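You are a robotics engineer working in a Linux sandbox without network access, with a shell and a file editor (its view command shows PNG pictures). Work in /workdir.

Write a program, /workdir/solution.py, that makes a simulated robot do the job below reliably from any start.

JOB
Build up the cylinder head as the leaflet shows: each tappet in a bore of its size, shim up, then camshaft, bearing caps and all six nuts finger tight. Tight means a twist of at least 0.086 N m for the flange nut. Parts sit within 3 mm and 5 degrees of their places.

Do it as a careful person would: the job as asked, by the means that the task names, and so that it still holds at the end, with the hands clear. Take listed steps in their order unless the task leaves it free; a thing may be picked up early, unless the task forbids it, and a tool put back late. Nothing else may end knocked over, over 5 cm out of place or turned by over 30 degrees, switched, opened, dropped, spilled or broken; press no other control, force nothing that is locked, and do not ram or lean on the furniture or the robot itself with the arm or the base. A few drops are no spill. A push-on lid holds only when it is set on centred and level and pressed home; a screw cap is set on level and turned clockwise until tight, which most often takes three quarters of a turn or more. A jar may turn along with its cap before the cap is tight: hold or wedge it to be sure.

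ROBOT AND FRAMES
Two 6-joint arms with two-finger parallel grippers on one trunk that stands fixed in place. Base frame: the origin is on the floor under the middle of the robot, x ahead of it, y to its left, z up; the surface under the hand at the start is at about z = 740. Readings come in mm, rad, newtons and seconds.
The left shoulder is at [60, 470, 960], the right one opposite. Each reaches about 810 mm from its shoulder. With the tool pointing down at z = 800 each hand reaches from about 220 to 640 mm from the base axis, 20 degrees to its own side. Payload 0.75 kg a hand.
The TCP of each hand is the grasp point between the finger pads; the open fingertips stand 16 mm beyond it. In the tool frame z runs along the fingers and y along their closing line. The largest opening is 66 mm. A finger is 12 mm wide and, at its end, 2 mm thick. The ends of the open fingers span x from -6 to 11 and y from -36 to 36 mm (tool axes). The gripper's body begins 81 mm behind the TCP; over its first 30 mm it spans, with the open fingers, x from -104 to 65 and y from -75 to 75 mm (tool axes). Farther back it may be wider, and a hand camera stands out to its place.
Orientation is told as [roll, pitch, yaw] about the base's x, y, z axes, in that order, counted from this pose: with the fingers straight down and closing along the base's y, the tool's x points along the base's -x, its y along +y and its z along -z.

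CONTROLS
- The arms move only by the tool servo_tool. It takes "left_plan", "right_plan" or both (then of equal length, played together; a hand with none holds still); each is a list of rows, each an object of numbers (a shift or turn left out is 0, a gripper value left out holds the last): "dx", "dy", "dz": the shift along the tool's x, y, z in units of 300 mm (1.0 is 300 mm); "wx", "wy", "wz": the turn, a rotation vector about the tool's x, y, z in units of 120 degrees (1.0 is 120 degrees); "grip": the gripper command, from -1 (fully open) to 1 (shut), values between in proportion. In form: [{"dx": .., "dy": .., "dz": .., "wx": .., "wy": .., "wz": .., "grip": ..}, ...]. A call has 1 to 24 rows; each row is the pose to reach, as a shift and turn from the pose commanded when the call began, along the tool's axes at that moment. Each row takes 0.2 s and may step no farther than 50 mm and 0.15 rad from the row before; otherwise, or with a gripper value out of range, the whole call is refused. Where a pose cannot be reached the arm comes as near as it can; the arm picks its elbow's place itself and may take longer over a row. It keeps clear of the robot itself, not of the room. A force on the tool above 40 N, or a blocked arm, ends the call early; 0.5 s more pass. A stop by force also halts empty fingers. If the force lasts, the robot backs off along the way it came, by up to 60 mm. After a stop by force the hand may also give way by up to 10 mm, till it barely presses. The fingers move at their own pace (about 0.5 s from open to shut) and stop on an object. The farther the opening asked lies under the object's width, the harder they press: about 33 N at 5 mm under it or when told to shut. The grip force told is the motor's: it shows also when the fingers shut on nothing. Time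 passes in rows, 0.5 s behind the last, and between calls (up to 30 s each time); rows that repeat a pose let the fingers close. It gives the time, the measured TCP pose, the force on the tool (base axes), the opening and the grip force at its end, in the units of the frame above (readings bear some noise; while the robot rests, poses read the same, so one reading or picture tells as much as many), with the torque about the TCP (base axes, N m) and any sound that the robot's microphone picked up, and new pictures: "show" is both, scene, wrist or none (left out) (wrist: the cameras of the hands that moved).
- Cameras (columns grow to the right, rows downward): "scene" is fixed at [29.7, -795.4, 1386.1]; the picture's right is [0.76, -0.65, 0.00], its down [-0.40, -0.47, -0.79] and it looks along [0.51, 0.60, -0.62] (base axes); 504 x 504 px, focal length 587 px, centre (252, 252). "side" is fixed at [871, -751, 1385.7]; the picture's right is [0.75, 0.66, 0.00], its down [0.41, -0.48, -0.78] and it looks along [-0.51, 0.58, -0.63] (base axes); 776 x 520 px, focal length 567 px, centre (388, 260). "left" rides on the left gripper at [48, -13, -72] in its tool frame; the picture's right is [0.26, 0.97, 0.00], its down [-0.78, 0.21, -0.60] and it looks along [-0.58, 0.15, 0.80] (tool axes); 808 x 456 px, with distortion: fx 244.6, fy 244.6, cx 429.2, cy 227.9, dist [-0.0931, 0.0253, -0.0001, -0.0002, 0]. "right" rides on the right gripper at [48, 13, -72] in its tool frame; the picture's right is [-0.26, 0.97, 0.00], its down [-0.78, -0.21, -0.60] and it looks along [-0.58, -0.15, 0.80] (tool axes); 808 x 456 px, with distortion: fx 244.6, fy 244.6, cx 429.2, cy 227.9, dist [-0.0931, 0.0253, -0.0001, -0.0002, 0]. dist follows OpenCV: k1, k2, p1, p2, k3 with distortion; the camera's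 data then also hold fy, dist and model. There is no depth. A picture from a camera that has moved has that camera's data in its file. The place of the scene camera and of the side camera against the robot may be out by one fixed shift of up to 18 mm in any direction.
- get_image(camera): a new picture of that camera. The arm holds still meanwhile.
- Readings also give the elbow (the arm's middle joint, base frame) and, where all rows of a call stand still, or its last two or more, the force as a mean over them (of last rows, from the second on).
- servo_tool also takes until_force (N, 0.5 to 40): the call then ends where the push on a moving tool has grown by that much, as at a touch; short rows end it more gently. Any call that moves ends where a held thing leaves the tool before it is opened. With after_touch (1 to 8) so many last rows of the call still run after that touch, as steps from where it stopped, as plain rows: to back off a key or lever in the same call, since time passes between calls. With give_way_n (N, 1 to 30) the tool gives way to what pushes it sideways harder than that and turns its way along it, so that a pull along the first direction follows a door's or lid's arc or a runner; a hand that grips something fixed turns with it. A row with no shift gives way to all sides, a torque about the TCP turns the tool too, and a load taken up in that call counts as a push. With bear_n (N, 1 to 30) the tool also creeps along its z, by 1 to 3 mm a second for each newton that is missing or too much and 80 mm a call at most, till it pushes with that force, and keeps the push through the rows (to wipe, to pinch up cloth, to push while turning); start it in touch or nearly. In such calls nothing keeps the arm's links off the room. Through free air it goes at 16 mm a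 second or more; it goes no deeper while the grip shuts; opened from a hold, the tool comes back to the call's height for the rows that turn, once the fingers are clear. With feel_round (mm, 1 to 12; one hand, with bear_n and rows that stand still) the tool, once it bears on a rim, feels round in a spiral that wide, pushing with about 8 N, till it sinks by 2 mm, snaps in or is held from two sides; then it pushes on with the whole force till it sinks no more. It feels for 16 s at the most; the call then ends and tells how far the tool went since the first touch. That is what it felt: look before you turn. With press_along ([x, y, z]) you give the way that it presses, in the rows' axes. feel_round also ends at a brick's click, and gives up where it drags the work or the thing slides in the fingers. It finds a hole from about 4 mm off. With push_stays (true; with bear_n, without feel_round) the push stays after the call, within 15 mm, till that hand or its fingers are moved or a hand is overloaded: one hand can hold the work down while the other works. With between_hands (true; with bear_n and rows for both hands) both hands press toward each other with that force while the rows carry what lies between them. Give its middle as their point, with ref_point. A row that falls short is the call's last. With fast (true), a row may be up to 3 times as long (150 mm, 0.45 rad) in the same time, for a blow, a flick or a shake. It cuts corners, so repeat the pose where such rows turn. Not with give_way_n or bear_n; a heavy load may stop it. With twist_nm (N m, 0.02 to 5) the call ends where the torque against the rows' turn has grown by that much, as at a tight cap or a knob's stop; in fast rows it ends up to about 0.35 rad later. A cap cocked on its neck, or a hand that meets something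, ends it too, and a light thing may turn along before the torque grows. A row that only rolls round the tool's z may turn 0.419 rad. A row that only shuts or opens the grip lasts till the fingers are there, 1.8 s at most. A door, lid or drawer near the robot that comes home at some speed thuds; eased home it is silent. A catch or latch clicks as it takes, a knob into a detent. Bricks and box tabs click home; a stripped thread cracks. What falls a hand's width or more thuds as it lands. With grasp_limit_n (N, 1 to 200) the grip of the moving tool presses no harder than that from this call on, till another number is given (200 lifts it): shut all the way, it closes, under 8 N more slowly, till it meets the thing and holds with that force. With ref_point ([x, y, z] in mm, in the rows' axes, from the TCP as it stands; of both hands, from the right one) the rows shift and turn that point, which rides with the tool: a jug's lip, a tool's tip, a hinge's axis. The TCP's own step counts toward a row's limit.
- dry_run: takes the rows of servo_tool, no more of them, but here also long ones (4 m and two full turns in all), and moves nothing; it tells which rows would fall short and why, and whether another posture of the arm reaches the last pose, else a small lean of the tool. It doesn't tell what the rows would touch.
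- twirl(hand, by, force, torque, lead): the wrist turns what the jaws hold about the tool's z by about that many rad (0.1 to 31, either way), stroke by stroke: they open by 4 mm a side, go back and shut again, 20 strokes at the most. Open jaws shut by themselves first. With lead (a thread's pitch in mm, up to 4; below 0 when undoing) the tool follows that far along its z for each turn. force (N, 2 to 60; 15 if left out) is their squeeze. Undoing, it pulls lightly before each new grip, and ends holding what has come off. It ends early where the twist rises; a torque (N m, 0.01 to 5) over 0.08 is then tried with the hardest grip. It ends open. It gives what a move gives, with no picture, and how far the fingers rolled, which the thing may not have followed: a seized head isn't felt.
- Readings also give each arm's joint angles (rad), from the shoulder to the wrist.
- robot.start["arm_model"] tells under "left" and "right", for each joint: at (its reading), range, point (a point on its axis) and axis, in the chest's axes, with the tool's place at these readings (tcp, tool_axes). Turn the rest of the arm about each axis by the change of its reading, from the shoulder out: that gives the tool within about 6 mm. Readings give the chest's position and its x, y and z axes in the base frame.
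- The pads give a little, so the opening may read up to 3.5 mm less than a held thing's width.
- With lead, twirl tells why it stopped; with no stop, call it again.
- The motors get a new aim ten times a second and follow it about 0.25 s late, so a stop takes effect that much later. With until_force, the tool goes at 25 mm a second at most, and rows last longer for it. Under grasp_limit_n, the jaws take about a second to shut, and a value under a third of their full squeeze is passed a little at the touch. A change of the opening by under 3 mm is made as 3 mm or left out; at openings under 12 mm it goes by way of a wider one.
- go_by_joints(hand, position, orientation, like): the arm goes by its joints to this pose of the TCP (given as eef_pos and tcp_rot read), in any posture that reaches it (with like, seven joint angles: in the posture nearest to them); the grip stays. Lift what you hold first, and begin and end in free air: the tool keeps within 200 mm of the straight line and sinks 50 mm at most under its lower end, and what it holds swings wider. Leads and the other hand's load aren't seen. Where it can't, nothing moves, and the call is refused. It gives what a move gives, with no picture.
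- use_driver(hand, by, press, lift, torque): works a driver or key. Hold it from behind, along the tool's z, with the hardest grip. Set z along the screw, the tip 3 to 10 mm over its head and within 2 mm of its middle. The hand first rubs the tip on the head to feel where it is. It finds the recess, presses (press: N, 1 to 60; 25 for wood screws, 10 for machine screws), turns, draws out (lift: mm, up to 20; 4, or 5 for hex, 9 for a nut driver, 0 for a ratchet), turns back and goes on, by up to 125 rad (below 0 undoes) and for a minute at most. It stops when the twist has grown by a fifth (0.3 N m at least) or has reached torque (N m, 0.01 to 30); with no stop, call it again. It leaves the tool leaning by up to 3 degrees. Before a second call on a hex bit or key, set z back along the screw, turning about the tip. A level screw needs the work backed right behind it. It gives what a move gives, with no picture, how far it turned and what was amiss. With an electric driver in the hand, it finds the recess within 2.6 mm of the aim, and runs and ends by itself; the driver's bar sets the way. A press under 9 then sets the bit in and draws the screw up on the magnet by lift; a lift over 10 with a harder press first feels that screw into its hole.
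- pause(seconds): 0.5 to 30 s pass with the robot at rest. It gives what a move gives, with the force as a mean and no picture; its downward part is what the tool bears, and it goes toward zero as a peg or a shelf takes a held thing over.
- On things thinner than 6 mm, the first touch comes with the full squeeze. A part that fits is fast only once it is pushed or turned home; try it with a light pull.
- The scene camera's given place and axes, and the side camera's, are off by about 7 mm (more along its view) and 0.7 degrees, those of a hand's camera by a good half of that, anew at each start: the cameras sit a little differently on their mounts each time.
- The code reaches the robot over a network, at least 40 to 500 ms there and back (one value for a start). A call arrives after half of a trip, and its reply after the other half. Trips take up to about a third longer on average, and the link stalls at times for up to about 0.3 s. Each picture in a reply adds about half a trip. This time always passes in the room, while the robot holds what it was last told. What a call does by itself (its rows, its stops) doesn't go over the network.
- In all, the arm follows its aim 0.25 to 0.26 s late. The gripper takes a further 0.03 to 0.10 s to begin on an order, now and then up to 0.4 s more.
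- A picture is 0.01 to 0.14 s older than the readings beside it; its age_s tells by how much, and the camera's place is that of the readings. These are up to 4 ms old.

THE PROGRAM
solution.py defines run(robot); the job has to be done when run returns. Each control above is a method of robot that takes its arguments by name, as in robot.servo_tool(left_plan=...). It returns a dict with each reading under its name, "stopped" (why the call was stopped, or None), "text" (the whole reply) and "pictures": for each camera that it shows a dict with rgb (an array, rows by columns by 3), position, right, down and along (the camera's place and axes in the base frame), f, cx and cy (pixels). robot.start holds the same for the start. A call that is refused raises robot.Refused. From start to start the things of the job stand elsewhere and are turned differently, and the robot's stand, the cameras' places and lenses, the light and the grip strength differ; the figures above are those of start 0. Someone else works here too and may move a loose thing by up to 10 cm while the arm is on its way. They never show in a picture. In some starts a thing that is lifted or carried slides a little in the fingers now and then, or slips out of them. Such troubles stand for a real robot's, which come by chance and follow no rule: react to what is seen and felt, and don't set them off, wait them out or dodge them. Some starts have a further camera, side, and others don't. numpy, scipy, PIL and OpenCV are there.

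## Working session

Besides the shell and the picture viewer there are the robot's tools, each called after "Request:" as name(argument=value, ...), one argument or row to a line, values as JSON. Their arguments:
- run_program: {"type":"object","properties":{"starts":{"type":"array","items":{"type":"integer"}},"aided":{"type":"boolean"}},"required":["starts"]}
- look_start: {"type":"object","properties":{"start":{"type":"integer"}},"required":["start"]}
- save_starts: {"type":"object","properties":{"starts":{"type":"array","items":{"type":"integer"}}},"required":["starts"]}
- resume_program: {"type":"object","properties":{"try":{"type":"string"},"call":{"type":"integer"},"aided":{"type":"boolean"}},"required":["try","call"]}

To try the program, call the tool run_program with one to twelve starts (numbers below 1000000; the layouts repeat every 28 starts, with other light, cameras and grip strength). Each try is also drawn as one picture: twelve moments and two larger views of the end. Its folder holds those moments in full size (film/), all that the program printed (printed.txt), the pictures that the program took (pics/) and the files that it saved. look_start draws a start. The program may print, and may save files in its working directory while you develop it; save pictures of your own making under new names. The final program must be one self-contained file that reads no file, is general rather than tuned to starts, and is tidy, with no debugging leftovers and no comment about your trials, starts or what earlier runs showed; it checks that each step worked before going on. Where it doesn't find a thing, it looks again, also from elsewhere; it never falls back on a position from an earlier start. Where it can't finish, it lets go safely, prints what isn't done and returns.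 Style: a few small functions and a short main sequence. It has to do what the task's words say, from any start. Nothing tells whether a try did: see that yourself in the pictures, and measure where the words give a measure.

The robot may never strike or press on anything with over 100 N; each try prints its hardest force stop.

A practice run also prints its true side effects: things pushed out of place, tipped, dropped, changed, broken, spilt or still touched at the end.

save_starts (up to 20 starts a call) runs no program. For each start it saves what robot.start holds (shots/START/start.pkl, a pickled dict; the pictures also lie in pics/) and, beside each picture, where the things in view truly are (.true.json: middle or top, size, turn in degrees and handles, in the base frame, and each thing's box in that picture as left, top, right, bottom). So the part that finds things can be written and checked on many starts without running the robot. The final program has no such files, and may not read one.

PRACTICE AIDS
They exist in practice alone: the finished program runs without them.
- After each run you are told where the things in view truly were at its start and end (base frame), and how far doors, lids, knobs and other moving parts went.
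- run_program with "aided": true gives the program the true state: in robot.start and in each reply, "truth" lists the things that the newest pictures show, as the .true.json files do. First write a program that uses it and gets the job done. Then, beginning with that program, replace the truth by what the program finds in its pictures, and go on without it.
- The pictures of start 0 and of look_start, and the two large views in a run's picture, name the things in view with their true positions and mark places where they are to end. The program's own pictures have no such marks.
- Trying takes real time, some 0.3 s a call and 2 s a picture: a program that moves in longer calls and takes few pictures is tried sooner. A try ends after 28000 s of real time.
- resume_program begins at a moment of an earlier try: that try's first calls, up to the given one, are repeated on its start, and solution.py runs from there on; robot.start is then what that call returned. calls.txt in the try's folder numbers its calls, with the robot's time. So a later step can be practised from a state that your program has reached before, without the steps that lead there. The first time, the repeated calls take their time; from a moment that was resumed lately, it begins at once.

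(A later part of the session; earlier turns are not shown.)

```bash
cd /workdir && ls && wc -l src/* && cat src/1_geometry.py src/2_shapes.py
```

```text
__pycache__
dev
pics
runs
shots
solution.py
src
start0
tmp
   99 src/1_geometry.py
  288 src/2_shapes.py
  187 src/3_vision.py
  319 src/4_arm.py
   97 src/5_parts.py
  170 src/6_plan.py
  453 src/7_job.py
 1613 total
"""Builds up the cylinder head: tappets, camshaft, bearing caps and nuts.

The hand cameras match the edges of simple models of the parts. The bolted head
serves as a gauge by which both arms learn the errors of their joints.
Lengths are in mm and angles in rad; a pose is a 4 x 4 matrix.
"""
import contextlib
import functools
import itertools
from collections import namedtuple

import cv2
import numpy as np
from scipy.spatial.transform import Rotation

X, Y, Z = np.eye(3)
DEG, SIXTH = np.pi / 180, np.pi / 3
DOWN = np.diag([-1.0, 1.0, -1.0, 1.0])


class Trouble(Exception):
    """A step that did not work."""


class Missing(Trouble):
    """A part that is nowhere to be seen."""


# ---------------------------------------------------------------- geometry

def length(v):
    return np.sqrt(np.einsum("...i,...i", v, v))


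def unit(v):
    return v / (length(v)[..., None] + 1e-12)


def pose(rotation, position):
    result = np.eye(4)
    result[:3, :3], result[:3, 3] = rotation, position
    return result


def shift(vector):
    return pose(np.eye(3), vector)


def turn(vector):
    return pose(cv2.Rodrigues(np.array(vector, float))[0], 0)


def spins(count):
    return np.array([turn(2 * np.pi * index / count * Z) for index in range(count)])


def from_six(six):
    return shift(six[3:]) @ turn(six[:3])


def to_six(frame):
    return np.r_[Rotation.from_matrix(frame[:3, :3]).as_rotvec(), frame[:3, 3]]


def inverse(frame):
    return pose(frame[:3, :3].T, -frame[:3, :3].T @ frame[:3, 3])


def carried(frame, points):
    """Where the points lie that ride with a frame, or with each of many frames."""
    origin = frame[:3, 3] if frame.ndim == 2 else frame[:, None, :3, 3]
    return np.asarray(points, float) @ np.swapaxes(frame[..., :3, :3], -1, -2) + origin


def apart(one, other):
    """By what angle and how far two poses differ."""
    return length(to_six(inverse(one) @ other).reshape(2, 3))


def heading(frame):
    return np.arctan2(frame[1, 0], frame[0, 0])


def lean(frame):
    return np.arccos(np.clip(frame[..., 2, 2], -1, 1))


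def upright(position, yaw=0.0):
    return shift(position) @ turn(yaw * Z)


def raised(frame, height):
    return shift(height * Z) @ frame


def pointing(azimuth, tilt, skew=0.0):
    """Tool axes with the fingers down, then swung out towards the azimuth by the tilt."""
    return turn(azimuth * Z) @ turn(skew * X) @ turn(-tilt * Y) @ DOWN


# ---------------------------------------------------------------- models

def brightness(rgb):
    return rgb @ np.float32([0.45, 0.45, 0.1])


def whiteness(rgb):
    """Measured partly by ratios, so that steel shows its edges whatever it mirrors."""
    return 0.7 * rgb.min(2) + 25 * np.log(rgb.min(2) + 10)


def warmth(rgb):
    """High for brass, also where it is dark or glares, and low for all that is round it."""
    red, blue = rgb[..., 0], rgb[..., 2]
    return (red - 0.6 * blue + np.minimum(brightness(rgb), 1.5 * (red - blue))) / 2


def shade(rgb):
    return 16 * np.sqrt(rgb.max(2))


def not_black(rgb):
    return np.minimum(rgb.max(2), 130)


SHINY = 2


class Shape:
    """The edges that a thing shows in a picture, and the solids that it is made of.

    An edge sample holds: point, tangent, way into its face, the face's normal, and
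    whether that face is brighter (1), darker (-1) or either (0) than what lies beyond.
    Times SHINY, this holds only while the metal mirrors the ceiling and not the bench.
    """

    def __init__(self, colour=brightness, dull=None):
        self.colour, self.dull = colour, dull or colour
        self.edges, self.outlines, self.blocks, self.rods, self.pits = [], [], [], [], []
        self.low, self.high = np.full(3, np.inf), np.full(3, -np.inf)

    def line(self, start, end, inward, normal, sign, count):
        start, end = np.array(start, float), np.array(end, float)
        for part in (np.arange(count) + 0.5) / count:
            self.edges.append(np.r_[start + part * (end - start), unit(end - start), inward, normal, sign])

    def face(self, corners, pitch):
        """A flat of metal whose corners run anticlockwise."""
        sides = np.stack([corners, np.roll(corners, -1, 0)], 1)
        normal = unit(np.cross(sides[:, 0], sides[:, 1]).sum(0))
        for start, end in sides:
            self.line(start, end, np.cross(normal, unit(end - start)), normal, SHINY, round(length(end - start) / pitch))

    def ring(self, centre, radius, sign, count, axis=Z):
        first = np.cross(Y, axis)
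        for angle in np.arange(count) * 2 * np.pi / count:
            out = first * np.cos(angle) + np.cross(axis, first) * np.sin(angle)
            self.edges.append(np.r_[centre + radius * out, np.cross(axis, out), -out, axis, sign])

    def band(self, low, high, radius, sign, count):
        for out, along in spins(count)[:, :3, :2].transpose(0, 2, 1):
            for height, inward in ((low, Z), (high, -Z)):
                self.edges.append(np.r_[radius * out + height * Z, along, inward, unit(out - 0.15 * Z * (sign < 0)), sign])

    def box(self, corner, opposite):
        low, high = np.minimum(corner, opposite), np.maximum(corner, opposite)
        self.blocks.append((np.r_[np.eye(3), -np.eye(3)], np.r_[high, -low]))
        self.low, self.high = np.minimum(self.low, low), np.maximum(self.high, high)

    def rod(self, start, end, radius, sign=0, counts=None, corners=()):
        """A cylinder, or a prism with these corners; counts tells how many samples its sides and its two ends get."""
        start, end = np.array(start, float), np.array(end, float)
        self.rods.append((start, end, radius))
        girth = radius * (1 - unit(end - start))
        self.low, self.high = np.minimum(self.low, start - girth), np.maximum(self.high, end + girth)
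        if counts:
            self.outlines.append((start, end, radius, sign, counts, corners))

    @property
    def middle(self):
        return (self.low + self.high) / 2

    def skin(self):
        """Points on the box that encloses the thing."""
        ticks = [np.linspace(low, high, 2 + int((high - low) / 20)) for low, high in zip(self.low, self.high)]
        return np.array(list(itertools.product(*ticks)))

    def samples(self, eye):
        rows = [np.reshape(self.edges, (-1, 13))]
        for start, end, radius, sign, counts, corners in self.outlines:
            axis = unit(end - start)
            along = (eye - start) @ axis
            across = eye - start - along * axis
            front = unit(across)
            side = np.cross(axis, front)
            limit = np.arccos(min(radius / (length(across) + 1e-6), 1))
            parts = (np.arange(counts[0])[:, None] + 0.5) / max(counts[0], 1)
            for way in (-1, 1):
                out = front * np.cos(limit) + way * side * np.sin(limit)
                rows.append(np.c_[start + parts * (end - start) + max(corners, key=out.dot, default=radius * out),
                                  np.tile(np.r_[axis, -out, front, sign], (counts[0], 1))])
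            for centre, count, inward in ((start, counts[1], axis), (end, counts[2], -axis)):
                parts = (2 * np.arange(count)[:, None] + 1) / max(count, 1) - 1
                facing = (eye - centre) @ inward < 0
                angles = np.pi + parts * (np.pi - limit) if facing else parts * limit
                out = front * np.cos(angles) + side * np.sin(angles)
                rows.append(np.c_[centre + radius * out, np.cross(axis, out), -out if facing else 0 * out + inward,
                                  np.tile(np.r_[unit(eye - centre), sign], (count, 1))])
        return np.vstack(rows)

    def hides(self, points, eye, margin=-0.3):
        """Which points the solids hide from the eye."""
        rays = eye - points + 1e-9
        hidden, sunk = np.zeros((2, len(points)), bool)
        for centre, radius in self.pits:
            rise = (centre[2] - points[:, 2]) / rays[:, 2]
            inside = (length((points - centre)[:, :2]) < radius + 0.1) & (rise > 1e-4)
            hidden |= inside & (length((points + rise[:, None] * rays - centre)[:, :2]) > radius - 1)
            sunk |= inside
        for index, (normals, limits) in enumerate(self.blocks):
            speed = rays @ normals.T
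            cross = (limits + margin - points @ normals.T) / speed
            enter, leave = np.where(speed < 0, cross, 0).max(1), np.where(speed > 0, cross, 1).min(1)
            hidden |= (leave > np.maximum(enter, 0)) & ~(sunk & (index == 0))
        for start, end, radius in self.rods:
            axis = unit(end - start)
            along, speed = (points - start) @ axis, rays @ axis
            ends = np.array([-margin - along, length(end - start) + margin - along]) / speed
            enter, leave = np.maximum(ends.min(0), 0), np.minimum(ends.max(0), 1)
            off, drift = points - start - along[:, None] * axis, rays - speed[:, None] * axis
            nearest = np.clip(-(off * drift).sum(1) / ((drift ** 2).sum(1) + 1e-9), enter, leave)
            hidden |= (leave > enter) & (length(off + nearest[:, None] * drift) < radius + margin)
        return hidden

    def distance(self, points):
        """How far each point lies from the solids."""
        gaps = [length(np.maximum(points @ normals.T - limits, 0)) for normals, limits in self.blocks]
        for start, end, radius in self.rods:
            axis = unit(end - start)
            along = (points - start) @ axis
            across = length(points - start - along[..., None] * axis) - radius
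            gaps.append(np.hypot(np.maximum(across, 0), np.maximum(np.maximum(-along, along - length(end - start)), 0)))
        return np.min(gaps, axis=0)


BENCH, PLATE, DECK = 740.0, 751.0, 814.0
SADDLES, STUD_SIDE, BORE_SIDE = (-92.0, 0.0, 92.0), 23.0, 26.1
SADDLE_TOP, STUD_TOP, BORE_DEPTH = 28.9, 61.3, 15.3
FINGERTIP = 16.8


def head_shape():
    """Origin in the middle of the deck, x towards the sprocket end."""
    shape = Shape()
    shape.box([-146.3, -59.6, BENCH - DECK], [146.3, 59.6, 0])
    for way in (-1, 1):
        shape.line([way * 146.3, -50, 0], [way * 146.3, 50, 0], -way * X, Z, 1, 20)
        shape.line([-146.3, way * 59.6, 4.3], [146.3, way * 59.6, 4.3], -way * Y, Z, 1, 40)
        shape.box([-146.3, way * 52.6, 0], [146.3, way * 59.6, 4.3])
        for along in (-119.1, -101.1, 101.1, 119.1):
            shape.ring(np.array([along, way * 74, -58.7]), 4.9, 1, 6)
    for saddle in SADDLES:
        for along, radius in ((saddle + BORE_SIDE, 17.0), (saddle - BORE_SIDE, 14.55)):
            shape.ring(along * X, radius, -1, 32)
            shape.ring(along * X - BORE_DEPTH * Z, 8.4, -1, 16)
            shape.pits.append((along * X, radius))
        shape.box([saddle - 8, -31.7, 0], [saddle + 8, 31.7, SADDLE_TOP - 12.2])
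        for way in (-1, 1):
            face, end, top = saddle + way * 7.75, way * 31.7, SADDLE_TOP
            shape.box([saddle - 8, way * 9.8, 0], [saddle + 8, end, top])
            shape.rod([saddle, way * STUD_SIDE, top], [saddle, way * STUD_SIDE, STUD_TOP], 3.65, -1, (8, 4, 6))
            shape.line([face, -31.7, 0], [face, 31.7, 0], Z, way * X, -1, 12)
            shape.line([saddle - 7, end, 0], [saddle + 7, end, 0], Z, way * Y, -1, 4)
            shape.line([saddle - 7, end, top], [saddle + 7, end, top], -Z, way * Y, -1, 4)
            shape.line([saddle - 7, way * 12.2, top], [saddle + 7, way * 12.2, top], way * Y, Z, 1, 4)
            for side in (-1, 1):
                shape.line([face, side * 12.2, top], [face, side * 31.7, top], -Z, way * X, -1, 5)
                shape.line([face, side * 31.7, 0], [face, side * 31.7, top], -side * Y, way * X, 0, 5)
    return shape


def finger_shape(opening):
    """Both fingers in the tool frame; each is a wedge that widens away from its tip."""
    shape = Shape(not_black)
    shape.low, shape.high = np.array([-30, -80, -90]), np.array([30, 80, FINGERTIP])
    for way in (-1, 1):
        inner = opening / 2 + 0.15
        tip = np.array([0, way * inner, FINGERTIP])
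        far, near = np.array([-0.36, way * 0.099, -1]), np.array([0.21, way * 0.412, -1])
        shape.line(tip + 7.1 * X, tip - 0.8 * X, -Z, -Z, -1, 8)
        shape.line(tip - 1.53 * X + far, tip - 1.53 * X + 50 * far, X, X - Z, -1, 24)
        corner = tip + [7.8, way * 2.88, 0]
        shape.line(corner + near, corner + 33 * near, -X, -X - Z, -1, 24)
        normals = unit(np.array([Z, [1, 0, 0.21], [-1, 0, 0.36], [0, -way, -0.099], [0, way, 0.412]]))
        shape.blocks.append((normals, (normals * [tip, corner, tip - 1.53 * X, tip, corner]).sum(1)))
    return shape


def tappet_shape(radius):
    shape = Shape(whiteness)
    shape.rod(0 * Z, 27 * Z, radius)
    shape.ring(27 * Z, radius - 0.4, SHINY, 30)
    shape.ring(27 * Z, radius - 2.62, -SHINY, 42)
    shape.ring(0 * Z, radius - 0.2, SHINY, 54, -Z)
    shape.band(0.3, 26.7, radius, SHINY, 72)
    shape.band(12, 15, radius, -1, 30)
    return shape


def cap_shape():
    shape, half, end = Shape(whiteness), 7.9, 31.85
    shape.box([-half, -end, 0], [half, end, 20])
    shape.face([(half, end, 20), (-half, end, 20), (-half, -end, 20), (half, -end, 20)], 2.6)
    arch = [(half, -12.2 * np.cos(angle), 12.2 * np.sin(angle)) for angle in np.linspace(0, np.pi, 15)]
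    for spin in spins(2):
        shape.face(carried(spin, [*arch, (half, end, 0), (half, end, 20), (half, -end, 20), (half, -end, 0)]), 2.6)
        shape.face(carried(spin, [(half, end, 0), (-half, end, 0), (-half, end, 20), (half, end, 20)]), 1.3)
        shape.face(carried(spin, [(half, 12.2, 0), (-half, 12.2, 0), (-half, end, 0), (half, end, 0)]), 2.2)
        for height, axis in ((0, -Z), (20, Z)):
            shape.ring(carried(spin, [0, STUD_SIDE, height]), 4.45, -SHINY, 16, axis)
    return shape


def nut_shape():
    shape, corners = Shape(warmth, whiteness), 7.5 * spins(6)[:, :3, 1]
    shape.rod(0 * Z, 1.6 * Z, 7.7, 1, (0, 12, 0))
    shape.rod(1.7 * Z, 12 * Z, 6.5, 1, (6, 0, 0), corners)
    shape.face(corners + 12 * Z, 1.5)
    shape.ring(0 * Z, 7.5, SHINY, 24, -Z)
    shape.band(0, 0.9, 7.9, SHINY, 42)
    for height, axis in ((0, -Z), (12, Z)):
        shape.ring(height * Z, 4.08, -SHINY, 30, axis)
    for one, other in zip(np.roll(corners, 1, 0), corners):
        shape.face([one + 1.8 * Z, other + 1.8 * Z, other + 12 * Z, one + 12 * Z], 1.1)
    return shape


def camshaft_shape():
    """Origin in the middle journal, x towards the sprocket, the outer lobes' noses up."""
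    shape = Shape(shade)
    shape.rod(-133.3 * X, 173.7 * X, 12, 0, (40, 0, 0))
    lobes = [saddle + way * BORE_SIDE for saddle in SADDLES for way in (-1, 1)]
    for lobe, roll in zip(lobes, (0, 120, 120, -120, -120, 0)):
        nose = turn(roll * DEG * X)[:3, 2]
        for out, radius, count in ((0, 16.4, 10), (8.1, 11.7, 8), (16.3, 7, 6)):
            shape.rod((lobe - 6) * X + out * nose, (lobe + 6) * X + out * nose, radius, -1, (3, count, count))
        for way in (-1, 1):
            shape.ring((lobe + 6 * way) * X, 12, 1, 20, way * X)
    for collar in (81, 103):
        shape.rod((collar - 1.2) * X, (collar + 1.2) * X, 15.5, 0, (0, 10, 10))
    shape.rod(159.5 * X, 164 * X, 28, -1, (2, 20, 20))
    return shape


def cradle_shape():
    """Origin in the middle of the plate's top."""
    shape = slab_shape([-114.5, -27.5, BENCH - PLATE], [114.5, 27.5, 0])
    for post in (-92, 46):
        shape.box([post - 5.5, -25, 0], [post + 5.5, 25, 30])
    return shape


def slab_shape(corner, opposite):
    shape = Shape()
    shape.box(corner, opposite)
    return shape


def gripper_points(closed, opening):
    """Points on the skin of the hand, with the fingers anywhere between the two openings."""
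    points = []
    for back in (0, 2, *range(5, 58, 4), 63, 69, 80):
        thin = -1.5 - 0.36 * min(back, 60), 7.8 + 0.21 * min(back, 60) + 8 * (48 < back < 70)
        wide = closed / 2 + 0.1 * back, opening / 2 + 2.3 + 0.41 * min(back, 48)
        ticks = [np.linspace(low, high, 2 + int((high - low) / 5)) for low, high in (thin, wide)]
        points += [(x, way * y, FINGERTIP - back) for x, y, way in itertools.product(*ticks, (-1, 1))
                   if x in thin or y in wide]
    points += itertools.product((-22, 25), np.linspace(-77, 77, 11), (-81, -100))
    points += itertools.product((-30, 30), (-35, 35), (-130, -165, -200))
    bumps = (47, -80), (57, -70), (66, -80), (57, -90), (35, -80), (-50, -112), (-75, -102), (-104, -90), (-124, -125)
    return np.array(points + [(x, y, z) for x, z in bumps for y in (-24, -8, 8, 24)])


HEAD, CRADLE = head_shape(), cradle_shape()
BEAM, LEAFLET = slab_shape([-150, -650, BENCH], [205, 650, 915]), slab_shape([-220, -60, 0], [260, 0, 310])
```

```bash
cd /workdir && cat src/3_vision.py
```

```text
# ---------------------------------------------------------------- vision

STANDING, SEATED = [0.004, 0.004, 0.2, 8, 8, 2], [0.03, 0.03, 0.1, 3, 3, 5]
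LOOSE, FALLEN, IN_HAND = [0.1, 0.1, 0.1, 6, 6, 6], [0.1, 0.1, 0.2, 8, 8, 3], [0.02, 0.04, 0.02, 2, 0.7, 2]


class View:
    """A picture with its camera's pose and the things (shape, pose) that may block its sight."""

    def __init__(self, picture, camera, blinds=()):
        self.rgb, self.camera, self.blinds = picture["rgb"], camera, list(blinds)
        self.focal = np.array([picture["f"], picture.get("fy", picture["f"])])
        self.centre = np.array([picture["cx"], picture["cy"]]) - 0.5
        self.lens = picture.get("dist", np.zeros(5))
        self.size = np.array(self.rgb.shape[1::-1])
        self.cache = {}

    def pixels(self, points):
        """Where points of the base frame appear; far outside if they are out of sight."""
        local = carried(inverse(self.camera), points)
        flat = local[..., :2] / np.maximum(local[..., 2:], 1)
        square = (flat ** 2).sum(-1, keepdims=True)
        flat = flat * (1 + square * (self.lens[0] + square * self.lens[1]))
        return np.where((local[..., 2:] > 15) & (square < 4.4), flat * self.focal + self.centre, -99)

    def grey(self, colour):
        if colour not in self.cache:
            self.cache[colour] = cv2.GaussianBlur(colour(self.rgb.astype(np.float32)), (0, 0), 0.6)
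        return self.cache[colour]

    def slopes(self, colour, blur):
        """The way in which the picture gets brighter, with strong edges all counted alike."""
        if (colour, blur) not in self.cache:
            grey = cv2.GaussianBlur(self.grey(colour), (0, 0), blur)
            slopes = np.dstack([cv2.Sobel(grey, -1, 1, 0), cv2.Sobel(grey, -1, 0, 1)]) * (blur / 3.2)
            slopes /= length(slopes)[..., None] + 25
            self.cache[colour, blur] = np.pad(slopes[1:-1, 1:-1], ((1, 1), (1, 1), (0, 0)))
        return self.cache[colour, blur]

    def shows(self, points, own=None):
        """Which points are in the picture and not behind anything but their own shape."""
        pixels = self.pixels(points)
        seen = ((pixels > 3) & (pixels < self.size - 4)).all(1)
        for shape, frame in self.blinds:
            local = carried(inverse(frame), np.r_[points[seen], self.camera[None, :3, 3]])
            if shape is not own and np.all((local.max(0) > shape.low) & (local.min(0) < shape.high)):
                seen[seen] = ~shape.hides(local[:-1], local[-1], 0.5)
        return seen

    def is_bare(self, spot):
        """Whether the top round this point is in sight and shows no edge."""
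        patch = spot + np.mgrid[-45:46:2, -45:46:2, :1].reshape(3, -1).T
        if not self.shows(patch[::9]).all():
            return False
        slopes = cv2.remap(self.slopes(brightness, 1.5), self.pixels(patch)[None].astype(np.float32), None, cv2.INTER_LINEAR)
        return length(slopes).max() < 0.3

    def edges(self, shape, frame, blind=True):
        """The visible samples: points, pixels, the way to the brighter side, and whether that is known."""
        eye = carried(inverse(frame), self.camera[:3, 3])
        rows = shape.samples(eye)
        rays = unit(eye - rows[:, :3])
        facing = (rays * rows[:, 9:12]).sum(1)
        mirrored = (2 * facing[:, None] * rows[:, 9:12] - rays) @ frame[2, :3]
        dull = (np.abs(rows[:, 12]) == SHINY) & (mirrored < 0.08)
        rows[dull, 12] = 0
        rows = rows[(facing > 0.08) & (~dull | (abs(frame[2, 2]) < 0.5))]
        if shape.colour is not not_black:
            rows = rows[~shape.hides(rows[:, :3], eye)]
        if blind:
            rows = rows[self.shows(carried(frame, rows[:, :3]), shape)]
        pixels, along, inward = (self.pixels(carried(frame, rows[:, :3] + 0.1 * step))
                                 for step in (0, rows[:, 3:6], rows[:, 6:9]))
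        normals = unit((along - pixels)[:, ::-1] * [-1, 1])
        flipped = ((inward - pixels) * normals).sum(1) * np.where(rows[:, 12] < 0, -1, 1) < 0
        return rows[:, :3], pixels, np.where(flipped[:, None], -normals, normals), rows[:, 12] != 0


def seek(grey, pixels, normals, signed, reach):
    """How far along its normal each sample's edge lies in the picture, and how strong it is."""
    steps = np.arange(-reach - 1, reach + 1.01, 0.5)
    profile = 0
    for aside in (-1, 0, 1):
        spots = (pixels + aside * normals[:, ::-1] * [-1, 1])[:, None] + steps[:, None] * normals[:, None]
        profile += cv2.remap(grey, spots.astype(np.float32), None, cv2.INTER_LINEAR, borderMode=cv2.BORDER_REPLICATE) / 3
    rise = profile[:, 2:] - profile[:, :-2]
    rise = np.where(signed[:, None], rise, np.abs(rise))
    before, middle, after, steps = rise[:, :-2], rise[:, 1:-1], rise[:, 2:], steps[2:-2]
    peaks = (middle >= after) & (middle > before) & (middle > 4)
    merit = peaks * np.sqrt(np.abs(middle)) * np.exp(-0.7 * (steps / reach) ** 2)
    top = np.arange(len(pixels)), merit.argmax(1)
    bend = np.minimum(before[top] - 2 * middle[top] + after[top], -1e-6)
    return steps[top[1]] + np.clip((before[top] - after[top]) / bend, -1, 1) / 4, middle[top] * peaks[top]


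class Match(namedtuple("Match", "count share frame grade")):
    """How many of a shape's visible samples, and what share of them, lie on edges in this pose.

    The grade also weighs how strong these edges are and how exactly they are met.
    """

    @property
    def score(self):
        return self.count * self.share

    @property
    def evidence(self):
        """By how many the count exceeds what chance would give."""
        return self.count * (1 - 0.35 / max(self.share, 0.01))


def best(matches):
    return max(matches, key=lambda match: match.score)


def fit(sights, guess, spread, reaches=(6, 4, 3, 2, 2), pivot=np.eye(4)):
    """Moves a pose till the edges lie on those of the pictures; sights are pairs (view, shape).

    spread tells how far it may turn about and shift along the pivot's axes, which ride with the shape.
    A seventh unknown takes up how far blur lets all bright faces bleed into the dark.
    """
    start, drift, stiffness = guess @ pivot, np.zeros(7), np.diag(0.5 / np.square([*spread, 0.15]))
    for reach in reaches:
        frames = start @ [from_six(drift[:6] + way) for way in np.eye(7, 6, -1) * 1e-4] @ inverse(pivot)
        rows = []
        for view, shape in sights:
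            points, pixels, normals, signed = view.edges(shape, frames[0])
            if len(points) < 8:
                return Match(0, 0.0, guess, -np.inf)
            found = [seek(view.grey(colour), pixels, normals, signed, reach) for colour in (shape.colour, shape.dull)]
            rates = ((view.pixels(carried(frames[1:], points)) - pixels) * normals).sum(2) * 1e4
            rows.append(np.r_[np.where(signed, *found), rates, [signed]])
        (gaps, strength), rates = np.split(np.hstack(rows), [2])
        step = np.zeros(7)
        for _ in range(6):
            trusted = rates * np.minimum(strength / 20, 1) / (1 + ((gaps - step @ rates) * 4 / reach) ** 2)
            step = np.linalg.solve(trusted @ rates.T + stiffness, trusted @ gaps - stiffness @ drift)
        drift[:6] += step[:6]
    gaps = gaps - step @ rates
    found, grades = (strength > 6) & (np.abs(gaps) < 1), strength / (strength + 25) * np.exp(-2 * gaps ** 2)
    return Match(found.sum(), found.mean(), start @ from_six(drift[:6]) @ inverse(pivot), (grades - 0.2).sum())


def sweep(view, shape, frames, span, step, spread, tries):
    """Shifts these poses over a level grid and fits the shape where it matches best; the best comes first."""
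    ticks = np.arange(-span, span + 0.1, step)
    grid = np.stack(np.meshgrid(ticks, ticks, [0]), -1)[:, :, 0]
    pitch = step * view.focal[0] / length(frames[0][:3, 3] - view.camera[:3, 3])
    slopes, merits = view.slopes(shape.colour, round(np.clip(0.6 * pitch, 1, 3), 1)), []
    for frame in frames:
        points, _, normals, signed = view.edges(shape, frame, blind=False)
        chosen = np.flatnonzero(signed)[::1 + signed.sum() // 64]
        merit = np.zeros(grid.shape[:2])
        for point, normal in zip(carried(frame, points[chosen]), normals[chosen]):
            rise = cv2.remap(slopes, view.pixels(point + grid).astype(np.float32), None, cv2.INTER_LINEAR) @ normal
            merit += rise * np.abs(rise) / len(chosen)
        merits.append(merit)
    merit, which = np.max(merits, axis=0), np.argmax(merits, axis=0)
    peaks = np.argwhere((merit >= cv2.dilate(merit, np.ones((5, 5)))) & (merit > 0))
    peaks = sorted(map(tuple, peaks), key=lambda peak: -merit[peak])[:tries]
    reaches = (int(1.5 * pitch) + 3, 4, 3, 2, 2)
    guesses = [shift(grid[peak]) @ frames[which[peak]] for peak in peaks] or frames[:1]
    matches = [fit([(view, shape)], guess, spread, reaches, pose(guess[:3, :3].T, shape.middle)) for guess in guesses]
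    return sorted(matches, key=lambda match: -match.score)


def refind(view, shape, guesses, spread):
    """Finds a thing close to one of these poses; it counts as tipped only if that matches clearly better."""
    pivot = pose(guesses[0][:3, :3].T, shape.middle)
    plain = best([fit([(view, shape)], guess, spread, pivot=pivot) for guess in guesses]
                 + sweep(view, shape, guesses, 9, 1.5, spread, 2))
    if plain.share > 0.85:
        return plain
    tips = [turn(tilt * DEG * turn(way * DEG * Z)[:3, 0]) for tilt in (0, 10, 20, 30) for way in range(0, 360, 30)]
    tipped = sweep(view, shape, guesses[0] @ pivot @ tips[11:] @ inverse(pivot), 12, 1.5, LOOSE, 4)[0]
    return tipped if tipped.score > 1.25 * plain.score else plain


def find_in_hand(view, shape, guess, spread, pivot):
    """Finds a part that may have slid between the pads, or turned about their closing line (the pivot's y)."""
    plain = best(fit([(view, shape)], guess, spread, reaches, pivot) for reaches in ((2, 2, 2), (4, 3, 2, 2), (8, 5, 3, 2)))
    turns = [turn(angle * DEG * Y) for angle in range(-48, 49, 4)]
    rough = sweep(view, shape, guess @ pivot @ turns @ inverse(pivot), 10.5, 1.5, LOOSE, 4)[0]
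    slip = from_six(to_six(inverse(guess @ pivot) @ rough.frame @ pivot) * [0, 1, 0, 1, 0, 1])
    slid = fit([(view, shape)], guess @ pivot @ slip @ inverse(pivot), spread, pivot=pivot)
    return slid if slid.score > 1.15 * plain.score else plain
```

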